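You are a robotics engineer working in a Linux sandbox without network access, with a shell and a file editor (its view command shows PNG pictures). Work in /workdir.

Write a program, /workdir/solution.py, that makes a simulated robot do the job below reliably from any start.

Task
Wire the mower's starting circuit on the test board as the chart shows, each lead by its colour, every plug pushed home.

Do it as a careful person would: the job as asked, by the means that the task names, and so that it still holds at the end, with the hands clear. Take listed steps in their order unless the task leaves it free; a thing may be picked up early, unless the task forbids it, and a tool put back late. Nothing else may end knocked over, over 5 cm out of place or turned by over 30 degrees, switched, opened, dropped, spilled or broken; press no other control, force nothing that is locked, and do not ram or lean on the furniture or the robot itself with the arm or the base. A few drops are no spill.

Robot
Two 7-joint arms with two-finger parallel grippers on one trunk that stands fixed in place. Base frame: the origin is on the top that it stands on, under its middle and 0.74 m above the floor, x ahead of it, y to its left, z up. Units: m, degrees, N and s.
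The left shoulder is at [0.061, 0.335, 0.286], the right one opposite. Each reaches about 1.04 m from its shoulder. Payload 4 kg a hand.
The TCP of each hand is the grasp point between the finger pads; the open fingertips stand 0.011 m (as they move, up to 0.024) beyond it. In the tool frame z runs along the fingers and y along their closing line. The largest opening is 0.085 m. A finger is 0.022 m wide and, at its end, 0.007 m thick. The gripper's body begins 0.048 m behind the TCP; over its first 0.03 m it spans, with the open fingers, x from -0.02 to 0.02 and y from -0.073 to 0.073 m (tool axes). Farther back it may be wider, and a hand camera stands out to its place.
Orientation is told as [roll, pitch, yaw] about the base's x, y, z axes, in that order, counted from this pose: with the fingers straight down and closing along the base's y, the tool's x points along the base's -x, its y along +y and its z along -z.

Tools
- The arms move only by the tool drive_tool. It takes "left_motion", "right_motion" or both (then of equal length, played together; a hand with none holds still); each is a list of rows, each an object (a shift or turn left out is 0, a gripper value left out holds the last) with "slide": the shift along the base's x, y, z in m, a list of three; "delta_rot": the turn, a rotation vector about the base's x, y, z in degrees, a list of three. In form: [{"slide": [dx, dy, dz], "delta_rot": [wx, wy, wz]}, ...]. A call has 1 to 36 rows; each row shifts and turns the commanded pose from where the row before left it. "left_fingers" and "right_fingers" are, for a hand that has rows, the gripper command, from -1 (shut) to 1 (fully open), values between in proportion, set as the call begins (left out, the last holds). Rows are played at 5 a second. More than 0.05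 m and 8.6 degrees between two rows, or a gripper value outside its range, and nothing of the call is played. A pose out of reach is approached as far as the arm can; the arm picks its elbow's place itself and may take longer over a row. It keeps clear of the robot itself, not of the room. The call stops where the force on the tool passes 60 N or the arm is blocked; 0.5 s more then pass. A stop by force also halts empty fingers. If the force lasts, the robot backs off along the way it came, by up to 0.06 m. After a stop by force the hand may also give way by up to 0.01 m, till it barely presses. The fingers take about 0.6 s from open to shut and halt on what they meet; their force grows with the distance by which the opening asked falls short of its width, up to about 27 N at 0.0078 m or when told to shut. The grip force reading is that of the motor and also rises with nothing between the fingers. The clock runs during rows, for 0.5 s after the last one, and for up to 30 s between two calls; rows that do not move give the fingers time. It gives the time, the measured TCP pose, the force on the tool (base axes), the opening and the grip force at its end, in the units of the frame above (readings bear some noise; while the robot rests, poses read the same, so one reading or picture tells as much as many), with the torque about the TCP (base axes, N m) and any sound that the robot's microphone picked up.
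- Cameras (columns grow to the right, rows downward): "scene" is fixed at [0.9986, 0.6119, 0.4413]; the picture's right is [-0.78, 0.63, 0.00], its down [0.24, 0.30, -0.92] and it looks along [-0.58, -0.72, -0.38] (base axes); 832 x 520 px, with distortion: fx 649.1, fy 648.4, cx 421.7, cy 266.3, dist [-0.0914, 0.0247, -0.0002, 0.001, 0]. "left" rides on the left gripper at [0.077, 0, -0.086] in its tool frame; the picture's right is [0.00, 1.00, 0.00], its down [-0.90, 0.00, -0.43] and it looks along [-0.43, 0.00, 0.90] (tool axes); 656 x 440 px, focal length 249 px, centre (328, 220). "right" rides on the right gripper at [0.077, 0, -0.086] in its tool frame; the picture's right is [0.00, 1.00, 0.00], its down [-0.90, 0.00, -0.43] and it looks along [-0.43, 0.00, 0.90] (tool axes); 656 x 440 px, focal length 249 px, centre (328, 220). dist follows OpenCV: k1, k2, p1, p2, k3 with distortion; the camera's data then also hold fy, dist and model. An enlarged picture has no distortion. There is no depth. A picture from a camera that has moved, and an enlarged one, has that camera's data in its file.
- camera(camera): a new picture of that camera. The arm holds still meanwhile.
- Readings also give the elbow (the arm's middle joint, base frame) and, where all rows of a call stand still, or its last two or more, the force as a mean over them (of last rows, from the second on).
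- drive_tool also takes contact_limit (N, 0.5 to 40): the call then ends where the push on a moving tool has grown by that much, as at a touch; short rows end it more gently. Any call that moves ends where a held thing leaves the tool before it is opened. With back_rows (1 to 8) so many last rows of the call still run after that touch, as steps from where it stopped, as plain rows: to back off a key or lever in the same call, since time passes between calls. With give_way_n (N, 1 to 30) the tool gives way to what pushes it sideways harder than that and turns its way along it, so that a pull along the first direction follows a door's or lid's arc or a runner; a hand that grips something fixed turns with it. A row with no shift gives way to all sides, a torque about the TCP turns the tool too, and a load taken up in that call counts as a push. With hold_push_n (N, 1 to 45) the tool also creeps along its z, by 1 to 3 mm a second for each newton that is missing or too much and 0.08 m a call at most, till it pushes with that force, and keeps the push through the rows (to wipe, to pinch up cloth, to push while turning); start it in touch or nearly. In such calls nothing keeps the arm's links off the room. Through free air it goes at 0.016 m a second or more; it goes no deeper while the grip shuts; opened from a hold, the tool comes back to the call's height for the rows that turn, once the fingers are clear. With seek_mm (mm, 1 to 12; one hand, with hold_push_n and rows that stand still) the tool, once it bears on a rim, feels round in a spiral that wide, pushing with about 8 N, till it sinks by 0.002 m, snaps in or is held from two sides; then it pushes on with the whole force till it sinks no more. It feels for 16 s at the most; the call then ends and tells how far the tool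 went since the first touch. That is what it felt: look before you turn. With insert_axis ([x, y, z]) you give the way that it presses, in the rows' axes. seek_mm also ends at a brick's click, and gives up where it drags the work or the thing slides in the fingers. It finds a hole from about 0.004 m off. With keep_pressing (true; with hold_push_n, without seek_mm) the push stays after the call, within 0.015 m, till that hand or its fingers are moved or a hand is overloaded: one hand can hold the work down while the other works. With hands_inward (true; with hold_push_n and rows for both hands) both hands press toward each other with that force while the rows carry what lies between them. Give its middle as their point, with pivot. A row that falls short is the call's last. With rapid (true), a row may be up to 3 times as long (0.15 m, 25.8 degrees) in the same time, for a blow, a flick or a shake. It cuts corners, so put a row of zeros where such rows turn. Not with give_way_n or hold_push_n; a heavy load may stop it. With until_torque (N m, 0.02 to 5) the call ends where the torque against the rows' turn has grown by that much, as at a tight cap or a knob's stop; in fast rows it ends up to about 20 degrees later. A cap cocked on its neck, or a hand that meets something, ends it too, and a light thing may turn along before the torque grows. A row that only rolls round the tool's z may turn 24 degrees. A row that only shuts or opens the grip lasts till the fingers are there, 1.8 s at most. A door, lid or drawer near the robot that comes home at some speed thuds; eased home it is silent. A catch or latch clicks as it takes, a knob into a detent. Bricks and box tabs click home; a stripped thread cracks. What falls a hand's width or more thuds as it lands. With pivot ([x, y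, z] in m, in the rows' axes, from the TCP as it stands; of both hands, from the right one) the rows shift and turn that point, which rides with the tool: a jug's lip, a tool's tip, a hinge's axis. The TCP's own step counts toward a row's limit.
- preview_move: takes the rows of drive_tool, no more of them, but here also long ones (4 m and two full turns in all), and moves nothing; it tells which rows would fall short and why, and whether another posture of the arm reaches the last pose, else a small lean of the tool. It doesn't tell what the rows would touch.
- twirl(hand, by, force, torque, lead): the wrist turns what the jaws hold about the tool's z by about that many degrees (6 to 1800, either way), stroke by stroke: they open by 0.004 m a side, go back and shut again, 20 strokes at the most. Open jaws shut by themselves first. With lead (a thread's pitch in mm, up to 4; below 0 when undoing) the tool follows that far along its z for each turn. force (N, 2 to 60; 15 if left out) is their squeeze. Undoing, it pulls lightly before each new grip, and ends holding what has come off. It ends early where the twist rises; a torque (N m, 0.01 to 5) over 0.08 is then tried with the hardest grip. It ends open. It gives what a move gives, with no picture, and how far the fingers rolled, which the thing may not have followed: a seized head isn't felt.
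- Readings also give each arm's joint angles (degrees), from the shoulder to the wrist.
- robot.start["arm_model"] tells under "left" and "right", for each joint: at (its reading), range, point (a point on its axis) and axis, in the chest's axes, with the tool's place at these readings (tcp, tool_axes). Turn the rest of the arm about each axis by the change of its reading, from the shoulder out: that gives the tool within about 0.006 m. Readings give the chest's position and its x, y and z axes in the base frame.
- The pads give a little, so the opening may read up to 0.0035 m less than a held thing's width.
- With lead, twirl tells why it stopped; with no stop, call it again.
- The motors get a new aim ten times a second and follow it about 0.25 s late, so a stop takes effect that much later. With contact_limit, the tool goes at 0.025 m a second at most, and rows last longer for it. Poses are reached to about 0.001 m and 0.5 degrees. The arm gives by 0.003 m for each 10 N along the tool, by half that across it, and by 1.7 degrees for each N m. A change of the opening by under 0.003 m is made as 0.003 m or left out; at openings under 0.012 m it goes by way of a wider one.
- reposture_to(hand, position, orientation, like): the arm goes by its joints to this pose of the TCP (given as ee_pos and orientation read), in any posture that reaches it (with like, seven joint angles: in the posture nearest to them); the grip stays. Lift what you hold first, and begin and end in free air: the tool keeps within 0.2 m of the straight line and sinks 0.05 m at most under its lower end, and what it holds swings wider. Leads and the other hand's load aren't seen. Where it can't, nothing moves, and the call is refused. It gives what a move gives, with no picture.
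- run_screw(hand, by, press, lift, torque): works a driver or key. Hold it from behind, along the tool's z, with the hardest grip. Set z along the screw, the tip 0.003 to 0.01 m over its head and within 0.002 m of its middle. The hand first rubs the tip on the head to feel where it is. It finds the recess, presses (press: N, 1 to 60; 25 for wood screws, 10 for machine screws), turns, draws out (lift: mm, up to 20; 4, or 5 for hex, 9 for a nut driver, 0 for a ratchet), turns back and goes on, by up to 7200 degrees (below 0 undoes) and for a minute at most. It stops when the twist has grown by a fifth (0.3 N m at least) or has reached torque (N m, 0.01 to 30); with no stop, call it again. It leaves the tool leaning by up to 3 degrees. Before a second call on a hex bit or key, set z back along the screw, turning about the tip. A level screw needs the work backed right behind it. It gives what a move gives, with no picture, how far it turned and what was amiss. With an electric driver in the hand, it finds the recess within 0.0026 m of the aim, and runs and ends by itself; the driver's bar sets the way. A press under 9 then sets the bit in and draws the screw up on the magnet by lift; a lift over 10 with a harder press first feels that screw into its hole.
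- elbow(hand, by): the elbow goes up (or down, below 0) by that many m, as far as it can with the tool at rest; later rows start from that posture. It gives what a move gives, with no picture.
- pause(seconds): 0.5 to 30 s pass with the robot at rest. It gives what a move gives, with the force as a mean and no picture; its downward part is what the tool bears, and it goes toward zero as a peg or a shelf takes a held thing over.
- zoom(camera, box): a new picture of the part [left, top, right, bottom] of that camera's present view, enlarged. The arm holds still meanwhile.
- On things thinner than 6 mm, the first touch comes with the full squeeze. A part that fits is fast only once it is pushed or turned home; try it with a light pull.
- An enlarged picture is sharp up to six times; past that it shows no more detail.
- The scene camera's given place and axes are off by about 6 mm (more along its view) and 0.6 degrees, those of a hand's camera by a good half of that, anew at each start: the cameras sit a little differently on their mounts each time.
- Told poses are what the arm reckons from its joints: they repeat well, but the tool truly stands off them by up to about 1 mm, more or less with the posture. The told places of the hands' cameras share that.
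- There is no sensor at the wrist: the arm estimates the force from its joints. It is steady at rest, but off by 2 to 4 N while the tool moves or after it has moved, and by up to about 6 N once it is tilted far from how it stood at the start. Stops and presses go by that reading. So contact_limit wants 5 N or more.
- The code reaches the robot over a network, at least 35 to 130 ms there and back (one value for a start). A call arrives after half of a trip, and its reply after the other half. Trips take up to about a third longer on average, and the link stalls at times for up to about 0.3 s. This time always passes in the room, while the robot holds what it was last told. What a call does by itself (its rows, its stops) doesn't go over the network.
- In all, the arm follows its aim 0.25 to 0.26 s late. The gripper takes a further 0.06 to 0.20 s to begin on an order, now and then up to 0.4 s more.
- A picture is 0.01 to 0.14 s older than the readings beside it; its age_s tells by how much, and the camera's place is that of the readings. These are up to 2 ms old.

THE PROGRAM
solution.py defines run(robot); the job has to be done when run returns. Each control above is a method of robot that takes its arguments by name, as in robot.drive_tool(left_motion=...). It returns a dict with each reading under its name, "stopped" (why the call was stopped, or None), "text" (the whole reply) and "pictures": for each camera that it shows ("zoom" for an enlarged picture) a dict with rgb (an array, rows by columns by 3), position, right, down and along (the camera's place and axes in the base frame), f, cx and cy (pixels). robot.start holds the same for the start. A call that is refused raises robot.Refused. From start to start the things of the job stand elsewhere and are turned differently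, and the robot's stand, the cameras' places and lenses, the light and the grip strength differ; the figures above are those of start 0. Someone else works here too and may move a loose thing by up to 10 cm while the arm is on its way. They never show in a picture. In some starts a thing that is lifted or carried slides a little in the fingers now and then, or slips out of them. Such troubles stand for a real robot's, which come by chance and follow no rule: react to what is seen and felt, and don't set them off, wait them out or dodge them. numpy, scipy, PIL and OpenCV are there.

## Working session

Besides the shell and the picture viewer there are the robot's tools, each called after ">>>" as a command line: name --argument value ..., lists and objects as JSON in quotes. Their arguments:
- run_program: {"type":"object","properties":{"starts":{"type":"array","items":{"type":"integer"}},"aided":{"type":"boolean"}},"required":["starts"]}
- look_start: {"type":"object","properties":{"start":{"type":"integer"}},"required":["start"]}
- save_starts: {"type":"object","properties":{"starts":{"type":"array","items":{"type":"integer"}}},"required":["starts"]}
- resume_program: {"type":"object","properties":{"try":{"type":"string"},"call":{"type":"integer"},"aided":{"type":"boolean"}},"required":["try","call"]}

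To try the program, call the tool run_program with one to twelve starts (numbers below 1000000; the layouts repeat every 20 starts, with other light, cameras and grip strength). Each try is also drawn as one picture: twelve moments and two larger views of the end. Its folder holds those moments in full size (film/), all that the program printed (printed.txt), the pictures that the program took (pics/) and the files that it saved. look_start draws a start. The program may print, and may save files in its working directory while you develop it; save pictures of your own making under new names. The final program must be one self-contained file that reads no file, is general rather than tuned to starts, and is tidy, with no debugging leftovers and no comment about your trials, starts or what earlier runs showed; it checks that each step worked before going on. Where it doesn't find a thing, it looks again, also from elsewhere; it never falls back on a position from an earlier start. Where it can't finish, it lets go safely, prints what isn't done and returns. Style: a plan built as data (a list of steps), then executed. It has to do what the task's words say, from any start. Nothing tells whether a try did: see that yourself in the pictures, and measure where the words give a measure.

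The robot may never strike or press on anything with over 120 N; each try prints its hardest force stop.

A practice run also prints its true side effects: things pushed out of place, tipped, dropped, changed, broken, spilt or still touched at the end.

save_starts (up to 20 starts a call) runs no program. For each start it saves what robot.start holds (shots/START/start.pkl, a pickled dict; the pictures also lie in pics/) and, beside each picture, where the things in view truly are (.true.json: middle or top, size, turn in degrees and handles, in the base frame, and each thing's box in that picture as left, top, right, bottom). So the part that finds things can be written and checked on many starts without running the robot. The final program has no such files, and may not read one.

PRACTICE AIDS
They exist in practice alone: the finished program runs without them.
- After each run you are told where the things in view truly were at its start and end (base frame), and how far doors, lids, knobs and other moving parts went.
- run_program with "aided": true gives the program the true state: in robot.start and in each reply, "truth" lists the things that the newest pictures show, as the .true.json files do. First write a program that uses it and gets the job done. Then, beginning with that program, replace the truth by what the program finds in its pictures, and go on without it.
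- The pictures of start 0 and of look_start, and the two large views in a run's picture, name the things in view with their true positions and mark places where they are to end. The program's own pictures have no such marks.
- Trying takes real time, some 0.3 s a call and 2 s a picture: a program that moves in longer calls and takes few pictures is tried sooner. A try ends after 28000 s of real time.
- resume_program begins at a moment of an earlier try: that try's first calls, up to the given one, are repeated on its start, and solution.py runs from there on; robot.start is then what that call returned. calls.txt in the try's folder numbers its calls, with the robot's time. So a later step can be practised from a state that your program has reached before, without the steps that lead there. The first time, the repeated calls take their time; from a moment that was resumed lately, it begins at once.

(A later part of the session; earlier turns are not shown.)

```bash
cd /workdir && wc -l src/* && cat src/f_job.py
```

```text
   177 src/a_model.py
   320 src/b_vision.py
   328 src/b_vision2.py
   173 src/c_arm.py
   249 src/d_rig.py
   304 src/e_plan.py
   349 src/e_touch.py
   466 src/f_job.py
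    41 src/g_run.py
   233 src/z_dev.py
  2640 total
# ---------------------------------------------------------------------------------------------
# The job
# ---------------------------------------------------------------------------------------------

AREAS = [  # where plugs are sought, as corners in the board's frame: left, right, middle, far left, far right
    ((-0.2, 0.17), (0.25, 0.52)), ((-0.2, -0.52), (0.25, -0.17)), ((-0.2, -0.2), (0.25, 0.2)),
    ((-0.2, 0.5), (0.25, 0.74)), ((-0.2, -0.74), (0.25, -0.5))]
SURE = 0.62  # the least score of a plug in an enlarged picture
CORD_ROOM = 0.068  # how far a cord has to keep from the axis of an arm's column


def distinct(plugs, least):
    """Of the plugs with at least this score, the best one at each place, the surest first."""
    kept = []
    for plug in sorted(plugs, key=lambda plug: -plug.score):
        if plug.score > least and all(np.linalg.norm(plug.middle - better.middle) > 0.01 for better in kept):
            kept.append(plug)
    return kept


class Job:
    """The steps of the job and what they have found out."""

    def __init__(self, robot):
        self.rig = Rig(robot)
        self.room = self.rig.room
        self.stations = []  # what the hands' cameras saw of the labels
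        self.wiring = {}  # colour: its two sockets
        self.table = None
        self.sightings = {colour: [] for colour in COLOURS}  # where each lead's loose plugs were last seen
        self.failures = dict.fromkeys(COLOURS, 0)
        self.failed = []  # the moves that have gone wrong with a plug in the fingers
        self.shifts = Counter()  # how often each lead has been laid down in another place
        self.askew = 0  # how often in a row a plug has turned out to lie otherwise than was thought
        self.outcomes = dict.fromkeys(SOCKETS, "gone")  # how each socket's plug stands: "home", "proud", "unsure" or "gone"
        self.blocked = set()  # the sockets where something has kept a plug from going home
        self.inspected = False  # whether nothing has been handled since the plugs were last looked at

    def raise_hands(self):
        for hand in HANDS:
            self.rig.shift(hand, UP * max(0.0, 0.34 - self.rig.pose(hand)[0][2]), step=0.03, opening=OPEN)

    def find_board(self):
        """Guesses from the scene camera where the board is and makes sure of it from above."""
        rig = self.rig
        for attempt in range(2):
            scene = View(rig.call("camera", camera="scene")["pictures"]["scene"])
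            for _, guess in guess_board(scene):
                place = placed(guess, grid([-0.13, 0.13], [-0.25, 0.25], [0.05]))
                try:
                    hand = rig.look_at(place, 0.42)
                except Trouble:
                    continue
                board, score = match_board(rig.picture(hand, place, 0.08), guess)
                note("board", guess, board, score)
                if score > 0.5:
                    self.room.board = board
                    return
            for hand in HANDS:
                rig.park(hand)
        raise Trouble("the board wasn't found")

    def study_chart(self):
        """Finds the chart behind the board and reads which sockets each lead joins."""
        rig, room, seen, rotations = self.rig, self.room, {}, []
        near = np.r_[placed(room.board, [-0.2, 0, 0])[:2], room.board[2]]
        for attempt in range(7):
            places = grid([-0.3, 0, 0.3], [0, 0.15, 0.3])
            if seen:
                unread = [place for name, place in CHART_TERMINALS.items() if name not in seen]
                places = np.r_[places * [0.6, 1], np.resize(unread or places, (27, 2)) + np.tile(span(0.02, 0.02), 9)[:, None]]
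            facing = spin(2, near[2]) @ spin(1, 45 * DEG) @ UP
            hand = rig.look_at(placed(near, on_chart(*places.T)), 0.5, toward=facing, unlike=rotations[-2:] if attempt > 1 else [])
            rotations.append(rig.pose(hand)[1])
            chart, score = find_chart(rig.picture(hand), near, (0.12, 0.25), 20 * DEG, 0.005)
            note("chart", near, chart, score)
            if score < 0.35 and not seen:
                continue
            near = chart if score > 0.35 else near
            view = rig.picture(hand, placed(near, on_chart(*grid([-0.21, 0.21], [0, 0.3]).T)), 0.02)
            near = find_chart(view, near, (0.018, 0.03), 4 * DEG, 0.002)[0]
            seen.update(read_chart(view, near))
            room.chart = near if seen else None
            wiring = {colour: [name for name in seen if seen[name] == colour] for colour in COLOURS}
            note(room.chart, len(seen))
            if all(len(sockets) == 2 for sockets in wiring.values()):
                self.wiring = wiring
                return
        raise Trouble("the chart couldn't be read")

    def calibrate_camera(self, hand):
        """Measures the sockets' labels from several sides, which gives the board's pose and the camera's mount."""
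        rig, room, rotations = self.rig, self.room, []
        halves = [[name for name in SOCKETS if SOCKETS[name][1] * side > 0] for side in (1, -1)]
        own = placed(room.board, [SOCKETS[name] for name in halves[HANDS.index(hand)]])
        for side in np.radians([0, 90, 180, 270, 45, 225, 315]):
            rig.look_at(own, 0.23, [hand], unit(heading(side) + 1.7 * UP), rotations[-2:])
            rotations.append(rig.pose(hand)[1])
            pictures = []
            for names in halves:
                labels = placed(room.board, label_edges(names)[0])
                if rig.lens_shows(hand, labels).mean() > 0.6:
                    view = rig.picture(hand, labels, 0.02)
                    board, score = match_near(view, room.board, names)
                    note("labels", hand, score, board - room.board)
                    if score > 0.5:
                        pictures.append((view, measure_labels(view, board)))
            if pictures:
                self.stations.append((hand, pictures))
            if sum(name == hand for name, _ in self.stations) >= 4:
                board, mounts, _ = calibrate(room.board, rig.mounts, self.stations)
                self.stations = [(name, [(view, measure_labels(view, board, 0.001)) for view, _ in pictures])
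                                 for name, pictures in self.stations]
                room.board, rig.mounts, miss = calibrate(board, mounts, self.stations)
                note("calibrated", room.board, rig.mounts, miss)
                if miss < 0.5:
                    return
        raise Trouble(f"the {hand} camera couldn't be calibrated")

    # ---- finding a lead ----

    def search(self, low, high, colours, toward=UP):
        """Looks at the table between two corners in the board's frame and gives the plugs there, by colour."""
        rig, room, spotted = self.rig, self.room, {colour: [] for colour in colours}
        place = placed(room.board, grid(*np.linspace(low, high, 4).T, [0.0]))
        hand = rig.look_at(place[room.tall_things(place, "left") > 0], 0.38, toward=toward)
        view = rig.picture(hand)
        steep = np.linalg.norm((self.table.points - view.eye)[..., :2], axis=-1) < 1.3 * view.eye[2]
        self.table.update(view, room.in_sight(view, hand, self.table.points) & steep)
        counts = np.ceil(np.subtract(high, low) / 0.25)
        size = np.subtract(high, low) / counts
        for corner in low + size * grid(*map(np.arange, counts)):
            points = raster(room.board, corner - 0.04, corner + size + 0.04, 0.001)
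            view = rig.picture(hand, points[::20, ::20].reshape(-1, 3), 0.015)
            allowed = np.zeros(points.shape[:2], bool)
            inner = points[35:-35, 35:-35]
            allowed[35:-35, 35:-35] = room.in_sight(view, hand, inner) & (inner[..., 2] < 0.02)
            for colour in colours:
                spotted[colour] += spot_plugs(view, colour, points, allowed, 4)
        return {colour: distinct([self.confirm(hand, colour, plug) for plug in distinct(plugs, 0.52)[:4]], SURE)
                for colour, plugs in spotted.items()}

    def confirm(self, hand, colour, plug):
        """The plug that was spotted, as an enlarged picture shows it."""
        view = self.rig.picture(hand, plug.middle, 0.05)
        spotted = spot_near(view, colour, self.room.board, plug.middle, 0.008, 1)[0]
        fitted = fit_plug([view], colour, spotted, spin(2, bearing(spotted.axis)), (0.002, 0.001, 0.0005, 0.08, 0.04))
        dev_found(self, colour, plug, spotted, fitted)
        return fitted._replace(score=spotted.score if fitted.score > 0.2 else 0.0)

    def survey_table(self):
        """Maps the table on both sides of the board and notes where the leads lie."""
        self.table = Table(self.room.board)
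        for low, high in AREAS[:2]:
            for colour, plugs in self.search(low, high, COLOURS).items():
                self.sightings[colour] = distinct(self.sightings[colour] + plugs, SURE)[:2]

    def locate(self, colour):
        """The lead's loose plugs, as far as they are found: sought where they were last seen and then all round."""
        anchors, areas, plugs = [self.room.socket(name) for name in self.seated(colour)], list(AREAS), []
        attempt = self.failures[colour]
        centres = anchors + [plug.middle for plug in self.sightings[colour]]
        if centres:
            centre = relative(self.room.board, np.array(centres))[:, :2].mean(0)
            areas = [area for area in areas if box_distance(centre, *area) < (0.25 if anchors else 1)]
            areas.sort(key=lambda area: box_distance(centre, *area))
        if self.sightings[colour]:
            seen = relative(self.room.board, np.array(centres[len(anchors):]))[:, :2].mean(0)
            areas.insert(0, (seen - 0.12, seen + 0.12))
        for low, high in areas:
            toward = unit(UP + 0.5 * min(attempt, 1) * heading(self.room.board[2] + 2.2 * (attempt - 1)))
            try:
                plugs = distinct(plugs + self.search(low, high, [colour], toward)[colour], SURE)
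            except Trouble:
                continue
            ends = anchors or [plug.middle for plug in plugs[:1]]
            plugs = [plug for plug in plugs if np.linalg.norm(plug.middle - ends[0]) < self.length(colour)]
            plugs = plugs[:2 - len(anchors)]
            if len(plugs + anchors) == 2:
                break
        if not plugs:
            raise Stuck("no loose plug of it was found")
        self.sightings[colour] = plugs
        return plugs

    # ---- wiring ----

    def seated(self, colour):
        return [name for name in self.wiring[colour] if name in self.room.plugged]

    def length(self, colour):
        return np.linalg.norm(np.subtract(*[SOCKETS[name] for name in self.wiring[colour]])) + LEAD_SPARE

    def planner(self, colour, partner):
        return Planner(self.rig, self.table, colour, self.length(colour), partner, self.failed, min(0.6 * self.failures[colour], 2.5))

    def partner_of(self, colour, socket):
        """The state of the lead's plug in its other socket, if it is there."""
        return next((upright(self.room.socket(name)) for name in self.seated(colour) if name != socket), None)

    @contextmanager
    def grasp(self, move, colour):
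        """A hand's work on a plug, which ends with the plug set down and the hand clear, come what may."""
        if move.hand is None:
            raise Stuck("no way was found to handle its plug")
        note("move", move.hand, round(move.cost, 1), dev_state(move.states[GRIPPED]), dev_state(move.states[-1]))
        grasp, upset, self.inspected = Grasp(self.rig, move, colour, (7 + 6 * self.askew) * DEG), True, False
        try:
            yield grasp
            upset, self.askew = False, 0
        finally:
            self.failed += [move] * (upset and bool(grasp.trail))
            grasp.let_go(upset)

    @contextmanager
    def handling(self, socket):
        """While a hand works on the plug in this socket, that plug doesn't count as being in its way."""
        self.room.plugged.discard(socket)
        try:
            yield
        finally:
            self.record(socket, self.outcomes[socket])

    def record(self, socket, outcome):
        self.outcomes[socket] = outcome
        (self.room.plugged.discard if outcome == "gone" else self.room.plugged.add)(socket)

    def doubt(self, socket):
        self.outcomes[socket] = self.outcomes[socket].replace("home", "unsure")

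    def is_done(self, colour):
        return all(self.outcomes[name] == "home" for name in self.wiring[colour])

    def wire(self, colour):
        """Puts both plugs of this lead home in their sockets. Where a plug stays out of reach, it lays the lead out anew."""
        stuck, measured = 0, []
        for _ in range(14):
            dev_checkpoint(self)
            try:
                if self.rig.sounds["pop"]:
                    self.inspect()
                if self.is_done(colour):
                    return
                known, measured = measured, []
                doubted = [name for name in self.wiring[colour] if self.outcomes[name] in ("proud", "unsure")]
                if doubted:
                    self.mend(colour, doubted[0])
                elif stuck >= 3:
                    self.lay_out(colour, known)
                    stuck = 0
                else:
                    stuck = 0 if self.advance(colour, known or self.locate(colour)) else stuck + 1
            except Askew as trouble:
                note("TROUBLE", trouble)
                self.askew += 1
                measured = distinct([trouble.plug._replace(score=2)] + self.sightings[colour], 0)[:2 - len(self.seated(colour))]
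            except Trouble as trouble:
                note("TROUBLE", trouble)
                self.failures[colour] += 1
                stuck = stuck + 1.5 * isinstance(trouble, Stuck) if stuck < 3 else 1.5
                dev_failure(self)
        if not self.is_done(colour):
            raise Trouble("it took too many attempts")

    def free_sockets(self, colour):
        return [name for name in self.wiring[colour] if name not in self.room.plugged]

    def planner_for(self, colour, plugs, plug):
        """The planner for one of the lead's loose plugs."""
        mate = plugs[-1] if plug is plugs[0] else plugs[0]
        return self.planner(colour, self.partner_of(colour, None) if self.seated(colour) else state_of(mate))

    def options(self, colour, plugs):
        """What could be done next with the lead's loose plugs: the cost beside the move's own, the socket,
        or None where the plug is only laid in a better place, and how to plan the move."""
        free, options = self.free_sockets(colour), []
        for plug in plugs:
            planner, state = self.planner_for(colour, plugs, plug), state_of(plug)
            for socket in free:
                toll = 0.0 if planner.anchored else planner.aftermath(state, planner.partner, socket) + planner.chance(1)[0]
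                options.append((toll, socket, partial(planner.to_socket, state, socket)))
            options.append((3.5 + self.shifts[colour], None, partial(planner.to_spot, state, free)))
        return sorted(options, key=lambda option: option[0])

    def advance(self, colour, plugs):
        """Puts one more plug of the lead into its socket, or lays it where that can be done better. Tells which."""
        least, move, socket = np.inf, NO_MOVE, None
        for toll, name, plan in self.options(colour, plugs):
            if toll + 1 < least:  # hardly a move costs less
                option = plan()
                note("   option", name, round(toll, 1), round(option.cost, 1), option.hand)
                if toll + option.cost < least:
                    least, move, socket = toll + option.cost, option, name
        if move.hand is None:
            self.tow(colour, plugs)
            return False
        with self.grasp(move, colour) as grasp:
            grasp.take()
            grasp.carry()
            if socket is None:
                self.lay_down(grasp)
            else:
                self.seat(grasp, socket)
        dev_seated(self, grasp, socket)
        return socket is not None

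    def lay_down(self, grasp):
        end = grasp.move.states[-1]
        grasp.lower(end)
        self.shifts[grasp.colour] += 1
        self.sightings[grasp.colour] = [Plug(1, end[:3] - back * heading(end[3]), heading(end[3])) for back in (0, 0.1)]

    def tow(self, colour, plugs):
        """Where none of these plugs can be gripped: takes one by the cord behind it, and lays it where it can."""
        rig, room, plug, views = self.rig, self.room, plugs[self.failures[colour] % len(plugs)], []
        outward = bearing(plug.middle - placed(room.board, np.clip(relative(room.board, plug.middle), -0.08, 0.08)))
        stretch = plug.middle - 0.05 * plug.axis + grid([-0.04, 0.04], [-0.04, 0.04], [0.07])
        for side, slant in np.radians([(0, 10), (60, 45), (-60, 45)]):
            hand = rig.look_at(np.r_[stretch, plug_ends(plug)], 0.25, toward=spin(2, outward + side) @ spin(1, slant) @ UP)
            views.append(rig.picture(hand, np.r_[stretch, plug_ends(plug)], 0.04))
        pieces = [piece for piece in trace_cord(views, colour, plug, room.board) if piece.middle[2] > 0.01]
        handles = [raised(state_of(piece), -0.004) for piece in pieces if not stands_up(state_of(piece))]
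        note("handles", [dev_state(handle) for handle in handles])
        if not handles:
            raise Stuck("neither its plug nor its cord can be gripped")
        move = self.planner_for(colour, plugs, plug).to_spot(state_of(plug), self.free_sockets(colour), handles)
        with self.grasp(move, colour) as grasp:
            grasp.take_cord()
            grasp.carry()
            self.lay_down(grasp)

    def seat(self, grasp, socket):
        """Plugs the held plug in. Where it won't go home, it is pulled out and the socket is swept of cords;
        where the arm is too weak, it is left for another push."""
        for _ in range(2):
            hole = grasp.enter(socket, socket in self.blocked)
            pose, self.outcomes[socket] = grasp.pose_for(hole + UP * (PLUG_FACE + 0.004), -UP), "proud"
            outcome = grasp.push_home(hole, grasp.push_in(hole))
            dev_scan(grasp, hole)
            if outcome == "gone":
                raise Trouble(f"its plug isn't felt in {socket}")
            if outcome == "home" or grasp.weak:
                self.blocked.discard(socket)
                return self.record(socket, outcome)
            self.blocked.add(socket)
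            grasp.pull_out(hole, pose)
            self.record(socket, "gone")
        raise Trouble(f"its plug doesn't go home in {socket}")

    def mend(self, colour, socket):
        """Feels a plug that may not be home and pushes it again. If that doesn't do, it draws the plug out."""
        planner, hole = self.planner(colour, self.partner_of(colour, socket)), self.room.socket(socket)
        with self.handling(socket), self.grasp(planner.to_standing(socket), colour) as grasp:
            grasp.reach()
            self.outcomes[socket] = grasp.push_home(hole, self.outcomes[socket] == "unsure") if grasp.feels_plug(hole) else "gone"
        if self.outcomes[socket] == "proud":
            self.blocked.add(socket)
            self.draw_out(colour, socket)

    def draw_out(self, colour, socket):
        """Pulls the plug out of this socket and lays it on the table, with the whole lead if that is loose."""
        state, planner = upright(self.room.socket(socket)), self.planner(colour, self.partner_of(colour, socket))
        with self.handling(socket):
            move = planner.to_spot(state, [socket]) if planner.anchored else planner.lay_out(state, self.wiring[colour])
            with self.grasp(move, colour) as grasp:
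                self.doubt(socket)
                grasp.take()
                self.outcomes[socket] = "gone"
                grasp.carry()
                self.lay_down(grasp)

    def lay_out(self, colour, known):
        """Lifts the whole lead by a plug that can be reached and lays it out on bare table."""
        for socket in self.seated(colour):
            return self.draw_out(colour, socket)
        plugs, planner = known or self.locate(colour), self.planner(colour, None)
        move = best_move(planner.lay_out(state_of(plug), self.wiring[colour]) for plug in plugs)
        if move.hand is None:
            return self.tow(colour, plugs)
        with self.grasp(move, colour) as grasp:
            grasp.take()
            grasp.carry()
            self.lay_down(grasp)

    # ---- finishing ----

    def cords_near(self, foot, colours):
        """Looks from all round at an arm's column, and tells which of these cords come near its turning part."""
        rig, room = self.rig, self.room
        front = bearing(min((room.socket(name) - foot for name in SOCKETS), key=np.linalg.norm))
        radius, angle, height = grid(np.arange(0.052, CORD_ROOM, 0.003), span(120 * DEG, 2 * DEG), np.arange(0.13, 0.27, 0.002)).T
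        points = foot + radius[:, None] * heading(front + angle) + height[:, None] * UP
        least, sights = np.full((len(colours), len(points)), np.inf), 0
        for side in np.radians([75, 25, -25, -75]):
            facing = foot + CORD_ROOM * heading(front + side + span(1.2, 0.6))[:, None] + np.outer([0.11, 0.17, 0.23], UP)
            try:
                hand = rig.look_at(facing.reshape(-1, 3), 0.28, toward=unit(heading(front + side) + 0.8 * UP))
            except Trouble:
                continue
            view = rig.picture(hand, facing.reshape(-1, 3), 0.03)
            seen, gauges = room.in_sight(view, hand, points), [cord_gauge(view, colour, points.mean(0), 0.0015) for colour in colours]
            least = np.minimum(least, [np.where(seen, gauge(points), np.inf) for gauge in gauges])
            sights = sights + seen
        found = (least > 0.25) & (sights >= 3)
        note("near", {c: (radius[row].min().round(3), int(row.sum()), points[row][0].round(3)) for c, row in zip(colours, found) if row.any()}, (sights >= 3).mean())
        return [colour for colour, row in zip(colours, found) if row.any()]

    def dress(self, hand):
        """Where a cord leans on this arm's column, swings it away by turning its plugs in their sockets."""
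        room, foot = self.room, self.rig.arms[hand].shoulder * [1, 1, 0]
        colours = [colour for colour in COLOURS if colour != "black" and self.is_done(colour) and self.length(colour) > sum(
            np.linalg.norm(room.socket(name)[:2] - foot[:2]) - CORD_ROOM + 0.035 for name in self.wiring[colour])]
        for attempt in range(3 * bool(colours and not self.inspected)):
            near = self.cords_near(foot, colours)
            if not near or self.rig.sounds["pop"]:
                return
            for colour in near:
                self.swing(colour, foot, attempt == 1)

    def swing(self, colour, foot, by_nearer):
        """Twists the lead by one of its plugs so that its cord swings away from this place."""
        room = self.room
        nearer, farther = sorted(self.wiring[colour], key=lambda name: np.linalg.norm(room.socket(name) - foot))
        side = np.cross(room.socket(farther) - room.socket(nearer), foot - room.socket(nearer))[2]
        for socket in (nearer, farther) if by_nearer else (farther, nearer):
            with self.handling(socket):
                move = self.planner(colour, self.partner_of(colour, socket)).to_standing(socket, 0.003, -25 * DEG * np.sign(side))
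                note("swing", socket, move.cost)
                if move.cost < 5:
                    with self.grasp(move, colour) as grasp:
                        grasp.reach()
                        return grasp.twist(6)

    def inspect(self):
        """Looks at the plugs in the board from up to three sides, and doubts those that no picture shows in place.
        After a pop that this doesn't account for, it doubts them all."""
        rig, room = self.rig, self.room
        if self.inspected and not rig.sounds["pop"]:
            return
        unseen, popped = {name: colour for colour in COLOURS for name in self.seated(colour)}, rig.sounds.pop("pop", 0)
        for side in np.radians([0, 40, -40]):
            homes = {name: Plug(0, room.socket(name) + UP * PLUG_FACE, -UP) for name in unseen}
            if homes:
                toward = unit(heading(room.board[2] + side) + 0.7 * UP)
                hand = rig.look_at(np.array([home.middle for home in homes.values()]), 0.33, toward=toward)
            for name, home in homes.items():
                view = rig.picture(hand, plug_ends(home), 0.02)
                plug = fit_plug([view], unseen[name], home, np.eye(3)[:, [2, 0, 1]], (0.003, 0.0007, 0.0007, 0.02, 0.02))
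                dev_inspect(self, view, name, unseen[name], home, plug)
                if plug.score > max(0.38, find_socket(view, room.socket(name))[1] + 0.15):
                    del unseen[name]
        for name in room.plugged if popped and not unseen else unseen:
            self.doubt(name)
        self.inspected = True

    def park(self):
        for hand in HANDS:
            self.rig.park(hand)

    def report(self):
        """Prints what isn't done."""
        undone = [colour for colour in COLOURS if not (self.wiring and self.is_done(colour))]
        for colour in undone:
            print(f"Not done: the {colour} lead isn't known to be home in both its sockets.")
        if not undone:
            print("All four leads are wired as the chart shows.")
```

```bash
cd /workdir && cat src/e_touch.py
```

```text
# ---------------------------------------------------------------------------------------------
# Handling a plug
# ---------------------------------------------------------------------------------------------

# Where the pin is tried, from where the hole is thought to be: away from the hand, and aside.
PECKS = 0.001 * np.array([(0, 0), (0, 0), (1.6, 0), (-1.6, 0), (0, 1.5), (0, -1.5), (3.2, 0)])
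FAIR, CLEAR = 0.9, 1.0  # the least scores of a held plug that is believed where it is expected, and however it sits
SHOULDER = PLUG_FACE + 0.013  # how high a plug's shoulder stands over its socket when it is home
NECK, BODY = 0.005, 0.0095  # the least openings of fingers that are shut on a plug's neck and on its body
GAUGE = 0.0085  # an opening that clears a plug's neck but not its body


class Grasp:
    """One hand's work on one plug, along a planned move."""

    def __init__(self, rig, move, colour, leeway):
        self.rig, self.room, self.move, self.hand, self.colour = rig, rig.room, move, move.hand, colour
        self.leeway = leeway  # by how much the plug's pitch may differ from what the move supposes
        self.held = None  # the plug in the tool's frame
        self.least = 0.009  # the least opening of fingers that still hold it
        self.trail = []  # the joint angles by which it has been carried
        self.near = False  # whether the fingers may be round a plug
        self.weak = False  # whether the arm has given out in pushing

    def plug(self):
        position, rotation = self.rig.pose(self.hand)
        return Plug(self.held.score, position + rotation @ self.held.middle, rotation @ self.held.axis)

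    def picture(self, plug, margin):
        return self.rig.picture(self.hand, plug_ends(plug), margin)

    def is_clear(self, pose):
        return np.isfinite(self.room.hand_cost(self.hand, *pose, hand_balls(OPEN)))

    # ---- taking it ----

    def reach(self):
        """Brings the open fingers round the plug, and gives the plug."""
        rig, states = self.rig, self.move.states
        rig.go(self.hand, self.move.joints[0])
        plug = Plug(0, states[GRIPPED, :3], plug_frames(states[GRIPPED])[:, 0])
        if stands_up(states[GRIPPED]):
            self.near = True
            rig.drive(self.hand, [tool_poses(state) for state in states[1:GRIPPED]])
            if rig.drive(self.hand, [tool_poses(states[GRIPPED])], step=0.003, contact_limit=12)["stopped"]:
                raise Trouble("something is in the way to its plug")
            return plug
        plug, self.near = self.look_closely(plug), True
        return plug if self.descend(self.state_at(plug)) < 0.0025 else self.plough(plug)

    def look_closely(self, expected):
        """Measures the lying plug from two places close by."""
        views = [self.picture(expected, 0.025)]
        self.rig.drive(self.hand, [tool_poses(self.move.states[1])])
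        views.append(self.picture(expected, 0.025))
        spotted = [plug for view in views for plug in spot_near(view, self.colour, self.room.board, expected.middle, 0.012, 1)
                   if plug.axis @ expected.axis > 0.85 and plug.score > 0.56]
        plugs = [fit_plug(views, self.colour, plug, spin(2, bearing(plug.axis)), (0.004, 0.0015, 0.003, 0.1, 0.12))
                 for plug in spotted + [expected]]
        plug = max(plugs, key=lambda plug: plug.score - 8 * np.linalg.norm(plug.middle - expected.middle))
        note("close", [round(float(p.score), 2) for p in spotted], round(plug.score, 2), 1000 * (plug.middle - expected.middle))
        if plug.score < (0.22 if spotted else 0.5):
            raise Stuck("its plug isn't where it was seen")
        dev_compare(self, "lying", plug)
        if abs(state_of(plug)[4] - self.move.states[GRIPPED, 4]) > self.leeway:
            raise Askew(plug)
        return plug

    def state_at(self, plug):
        """The planned grip, fitted to the plug as it was measured."""
        planned, state = self.move.states[GRIPPED], state_of(plug)
        yaw = state[3] + np.clip(wrap(planned[3] - state[3]), -14 * DEG, 14 * DEG)
        return np.r_[state[:2], max(state[2], PLUG_RADIUS), yaw, state[4], planned[5:]]

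    def descend(self, state):
        """Lowers the hand into this state, and tells how high above it the fingers were stopped."""
        self.rig.drive(self.hand, [tool_poses(raised(state, height)) for height in (0.025, 0.016)])
        self.rig.drive(self.hand, [tool_poses(state)], step=0.0015, contact_limit=7)
        gap = (self.rig.pose(self.hand)[0] - tool_poses(state)[0])[2]
        note("   gap mm", 1000 * gap)
        return gap

    def plough(self, plug):
        """Where something lies close beside the plug: sets the fingers down further along and pushes it aside."""
        rig, hand, state = self.rig, self.hand, self.state_at(plug)
        for along in (0.028, 0.05, -0.04):
            landing = moved(state, along * heading(state[3]))
            if self.is_clear(tool_poses(landing)):
                rig.shift(hand, 0.015 * UP)
                if self.descend(landing) < 0.0025:
                    rig.drive(hand, [tool_poses(raised(state, 0.001))], step=0.002, contact_limit=10)
                    plug = fit_plug([self.picture(plug, 0.015)], self.colour, plug, plug_frames(state), (0.005, 0.002, 0.001, 0.1, 0.03))
                    dev_compare(self, "ploughed", plug)
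                    rig.drive(hand, [tool_poses(self.state_at(plug))], step=0.002, contact_limit=7)
                    return plug
        rig.shift(hand, 0.015 * UP)
        if self.descend(state) > 0.005:
            raise Stuck("there is no room for the fingers beside its plug")
        return plug

    def take(self):
        """Goes to the plug, grips it and lifts it."""
        self.lift(self.reach())
        self.trail = [self.rig.joints(self.hand)]

    def take_cord(self):
        """Goes to the cord behind the plug, grips it and lifts it."""
        rig, hand, states = self.rig, self.hand, self.move.states
        rig.go(hand, self.move.joints[0])
        self.near = True
        rig.drive(hand, [tool_poses(state) for state in states[1:GRIPPED]], contact_limit=12)
        if self.descend(states[GRIPPED]) > 0.005:
            raise Stuck("there is no room for the fingers beside its cord")
        rig.set_fingers(hand, 0.0)
        if abs(rig.opening(hand) - 0.0032) > 0.002:
            raise Stuck(f"the fingers shut to {rig.opening(hand):.4f} m, which isn't a cord alone")
        self.held, self.least = Plug(0, FINGERTIP, UP), 0.001
        rig.shift(hand, UP * 0.04, step=0.005)
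        self.trail = [rig.joints(hand)]

    def lift(self, plug):
        """Shuts the fingers on this plug and raises it, out of its socket if it stands in one."""
        rig, hand, pops = self.rig, self.hand, self.rig.sounds["pop"]
        rig.set_fingers(hand, 0.0)
        if rig.opening(hand) > 0.0135:  # a cord lies alongside: grip above it
            rig.set_fingers(hand, OPEN)
            rig.shift(hand, 0.0035 * UP)
            rig.set_fingers(hand, 0.0)
        if abs(rig.opening(hand) - 0.0118) > 0.0017:
            raise Stuck(f"the fingers shut to {rig.opening(hand):.4f} m, which isn't a plug alone")
        position, rotation = rig.pose(hand)
        in_plane = np.array([1, 0, 1])
        self.held = Plug(plug.score, (plug.middle - position) @ rotation * in_plane, unit(plug.axis @ rotation * in_plane))
        rig.shift(hand, UP * 0.04, step=0.005)
        if stands_up(state_of(plug)):
            rig.sounds["pop"] = pops
        self.measure()

    def check_hold(self):
        if self.rig.opening(self.hand) < self.least:
            self.held = None
            raise Trouble("its plug slipped out of the fingers")

    def measure(self):
        """Makes sure of the plug in the fingers and measures how it sits there. Gives the picture."""
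        self.check_hold()
        (position, rotation), expected = self.rig.pose(self.hand), self.plug()
        view = self.picture(expected, 0.01)
        dev_compare(self, "prior", expected)
        plug = fit_held(view, self.colour, expected, rotation[:, 1])
        dev_compare(self, "held", plug)
        dev_average(self, view, expected, plug)
        if plug.score > (FAIR if expected.score < 0.5 or plug.axis @ expected.axis > np.cos(4 * DEG) else CLEAR):
            self.held = Plug(plug.score, (plug.middle - position) @ rotation, plug.axis @ rotation)
        return view

    # ---- carrying it ----

    def carry(self):
        """Carries the plug along the move, short of its last state."""
        for joints in self.move.joints[GRIPPED + 2:-1]:
            self.rig.hop(self.hand, joints)
            self.trail.append(joints)
            self.check_hold()

    def pose_for(self, middle, axis):
        """The tool's pose, turned least from its present one, that puts the held plug there."""
        rotation = self.rig.pose(self.hand)[1]
        rotation = Rotation.align_vectors(axis, rotation @ self.held.axis)[0].as_matrix() @ rotation
        return middle - rotation @ self.held.middle, rotation

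    def lower(self, state):
        """Lowers the plug, from just above, into this state or till it touches."""
        position, rotation = tool_poses(state)
        self.rig.drive(self.hand, [(position + 0.015 * UP, rotation)])
        self.rig.drive(self.hand, [(position + 0.001 * UP, rotation)], step=0.0015, contact_limit=7)
        self.held = None

    def put_back(self):
        """Takes the plug back the way it came; where that fails, sets it down where it is."""
        try:
            self.rig.shift(self.hand, 0.02 * UP)
            for joints in self.trail[::-1]:
                self.rig.hop(self.hand, joints)
            self.lower(self.move.states[GRIPPED])
        except Trouble:
            self.rig.shift(self.hand, -UP * (self.plug().middle[2] - PLUG_RADIUS), step=0.005, contact_limit=7)

    def let_go(self, upset):
        """Puts back what the hand still holds, opens the fingers and draws them back. After an upset, or if the lead
        seems to have caught on them, it shakes them free."""
        rig, hand, pops = self.rig, self.hand, self.rig.sounds["pop"]
        if self.held is not None:
            self.put_back()
        if self.near:
            self.held, self.near = None, False
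            rig.set_fingers(hand, OPEN)
            position, rotation = rig.pose(hand)
            poses = [(position - back * rotation[:, 2] + 0.01 * UP, rotation) for back in (0.03, 0.05, 0.07)]
            poses = poses[:1] + [pose for pose in poses[1:] if self.is_clear(pose)]
            stopped = rig.drive(hand, poses + [(poses[-1][0] + 0.05 * UP, rotation)], step=0.005, contact_limit=7)["stopped"]
            if upset or stopped or rig.sounds["pop"] > pops:
                note("SHAKE", upset, stopped)
                rig.shake_off(hand)

    # ---- plugging it in ----

    def depth(self, hole):
        return (hole - plug_ends(self.plug())[1])[2]

    def level_axes(self):
        """The level directions away from the hand and aside."""
        rotation = self.rig.pose(self.hand)[1]
        return np.array([unit(rotation[:, 2] * [1, 1, 0]), rotation[:, 1]])

    def sight_hole(self, socket):
        """Holds the plug upright over the socket and measures it. Gives where the camera shows the hole,
        and whether it shows another lead's cord on the socket; a yellow one wouldn't show on brass."""
        hole = self.room.socket(socket)
        self.rig.drive(self.hand, [self.pose_for(hole + UP * (PLUG_TIP + HOVER), -UP)])
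        self.measure()
        view = self.rig.picture(self.hand, hole, 0.015)
        seen, score = find_socket(view, hole)
        colours = set(COLOURS) - {"black", self.colour, "yellow" if "solenoid" in socket else None}
        disc = hole + 0.002 * UP + np.linspace(0.002, 0.007, 6)[:, None, None] * heading(np.arange(24) * 15 * DEG)
        cord = max(np.percentile(cord_gauge(view, colour, hole, 0)(disc), 92) for colour in colours)
        note("socket", round(score, 2), 1000 * (seen - hole), "cord", cord)
        return seen if score > 0.3 else hole, cord > 0.25

    def sweep(self, hole):
        """Pushes a cord off the socket with the pin, which goes round it as widely as there is room."""
        rig, hand = self.rig, self.hand
        position, rotation = self.pose_for(hole + UP * (PLUG_TIP + 0.0015), -UP)
        balls = np.r_[hand_balls(OPEN), [[*self.held.middle + PLUG_FACE * self.held.axis, 0.01]]]
        places = position + heading(np.arange(13) * 30 * DEG)[:, None] * np.linspace(0, 0.03, 6)[:, None]
        clear = np.cumprod(np.isfinite(self.room.hand_cost(hand, places, rotation, balls)), 1)
        rig.drive(hand, [(position, rotation)], step=0.002, contact_limit=6)
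        rig.drive(hand, [(way[count], rotation) for way, count in zip(places, clear[:, 1:].sum(1))], step=0.005, contact_limit=8)
        note("swept", clear.sum(1))
        rig.shift(hand, HOVER * UP)

    def is_in(self, hole):
        """Whether the pin is in the hole: the arm tells so, and the plug hasn't merely given way in the fingers."""
        if self.depth(hole) < 0.0055:
            return False
        held, bare = self.held, find_socket(self.measure(), hole)[1] > 0.66
        note("   in?", not bare, 1000 * self.depth(hole), np.degrees(np.arccos(-self.plug().axis[2])))
        if bare or self.depth(hole) < 0.003 or -self.plug().axis[2] < np.cos(9 * DEG):
            return False
        self.held = held
        return True

    def press(self, force, travel):
        """Presses down with this force, giving way to side loads, till a plug snaps home or the hand has sunk by
        travel or sinks no more; then eases off. Tells whether it snapped."""
        rig, hand = self.rig, self.hand
        start, rest, snaps = rig.pose(hand)[0], rig.force(hand), rig.sounds["snap"]
        aim, sunk = start.copy(), []
        for _ in range(8):
            load, position = rig.force(hand) - rest, rig.pose(hand)[0]
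            sunk.append(start[2] - position[2])
            note("      load", load, 1000 * (position - start), rig.opening(hand))
            stalled = len(sunk) > 3 and sunk[-1] - sunk[-3] < 0.0004 and load[2] > 0.8 * force
            if rig.sounds["snap"] > snaps or sunk[-1] > travel or stalled:
                break
            give = np.clip((position[2] - aim[2] + 0.003) / (max(load[2], 0) + 3), 0.0003, 0.001)
            step = np.r_[0.0003 * np.clip(load[:2], -8, 8), -np.clip(give * (force - load[2]), 0, min(0.009, travel + 0.004, 0.0005 * force))]
            aim += step
            if rig.nudge(hand, step):
                aim, self.weak = rig.pose(hand)[0], True
                break
        rig.nudge(hand, rig.pose(hand)[0] - aim)
        note("   pressed", force, "snap" if rig.sounds["snap"] > snaps else "-", rig.force(hand) - rest)
        return rig.sounds["snap"] > snaps

    def enter(self, socket, sweep):
        """Lines the plug up over the socket and feels for the hole till the pin is in. Gives where the hole is."""
        rig, hand, (hole, covered) = self.rig, self.hand, self.sight_hole(socket)
        sweep, swept, first = sweep or covered, False, self.held
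        for count, offset in enumerate(PECKS @ self.level_axes()):
            if sweep:
                self.sweep(hole)
                hole, swept = self.sight_hole(socket)[0], True
            rig.settle(hand, self.pose_for(hole + offset + UP * (PLUG_TIP + 0.003), -UP))
            rig.shift(hand, -UP * 0.012, step=0.0008, contact_limit=7)
            note("peck", 1000 * offset, "depth", 1000 * self.depth(hole))
            sweep = self.depth(hole) < -0.0025  # something lies on the socket
            if 0 < self.depth(hole) < 0.006:
                self.press(10, 0.007 - self.depth(hole))
            if self.is_in(hole):
                return np.r_[(self.plug().middle + hole)[:2] / 2, self.room.socket(socket)[2]]
            self.check_hold()
            rig.shift(hand, UP * (0.005 + max(self.depth(hole), 0)), step=0.004)
            self.measure()
            loosened = self.held.axis @ first.axis < np.cos(12 * DEG) or rig.opening(hand) < 0.0105
            if loosened or (sweep and swept) or (count >= 3 and self.held.score < CLEAR):
                break
        raise Trouble(f"the hole of {socket} wasn't found")

    def push_in(self, hole):
        """Pushes the held plug on, if there is room for the hand, and leaves it to its socket. Tells whether it snapped."""
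        (position, rotation), left = self.rig.pose(self.hand), PLUG_TIP - PLUG_FACE - self.depth(hole)
        self.held = None
        room = self.room.hand_cost(self.hand, position - left * UP, rotation, hand_balls(2 * PLUG_RADIUS))
        return bool(np.isfinite(room)) and self.press(22, left + 0.002)

    def pinch(self, hole, height, opening):
        """Closes the fingers on the plug in the hole, down to this height over where its shoulder is when it is home.
        Gives the width of what they feel."""
        rig, hand, rotation = self.rig, self.hand, self.rig.pose(self.hand)[1]
        corner = FINGERTIP - [PAD_HALF * np.sign(rotation[2, 0]), 0, 0]
        place = hole + UP * (SHOULDER + height + 0.0036 * rotation[2, 2])  # the pads end short of the fingertips
        rig.set_fingers(hand, OPEN)
        rig.settle(hand, (place + 0.0025 * self.level_axes()[0] - rotation @ corner, rotation))
        force = rig.set_fingers(hand, opening)[f"{hand}_finger_force"]
        note("   pinch", rig.opening(hand), force)
        return rig.opening(hand) if force > 4 else 0.0

    def feels_plug(self, hole):
        return self.pinch(hole, -0.005, GAUGE) > BODY

    def gauge(self, hole):
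        """Feels, just over where its shoulder should be, how the plug stands in the hole: "home" or "proud"."""
        return "proud" if self.pinch(hole, 0.0012, GAUGE) > BODY else "home"

    def push_home(self, hole, snapped):
        """Pushes the plug that stands in the hole by its neck, till it has snapped and feels home.
        Tells how it stands: "home", "proud" or "gone"."""
        outcome = self.gauge(hole) if snapped else "proud"
        for force in (32, 42):
            if outcome == "proud" and not self.weak:
                if self.pinch(hole, 0.0075, 0.0) < NECK:
                    return self.gauge(hole) if self.feels_plug(hole) else "gone"
                if self.press(force, 0.009) or snapped:
                    return self.gauge(hole)
        return outcome

    def twist(self, strokes):
        """Turns the standing plug stroke by stroke, each as far as the move says."""
        for opening, state in strokes * [(0.0, self.move.states[-1]), (OPEN, self.move.states[GRIPPED])]:
            self.rig.set_fingers(self.hand, opening)
            self.rig.drive(self.hand, [tool_poses(state)], contact_limit=12)
            note("twist", self.rig.opening(self.hand), self.rig.force(self.hand))

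    def pull_out(self, hole, pose):
        """Grips the plug in the hole again, with the tool in this pose, and lifts it out."""
        self.rig.set_fingers(self.hand, OPEN)
        self.rig.drive(self.hand, [pose], step=0.002, contact_limit=8)
        self.lift(Plug(0, hole + UP * (PLUG_FACE + 0.004), -UP))
```

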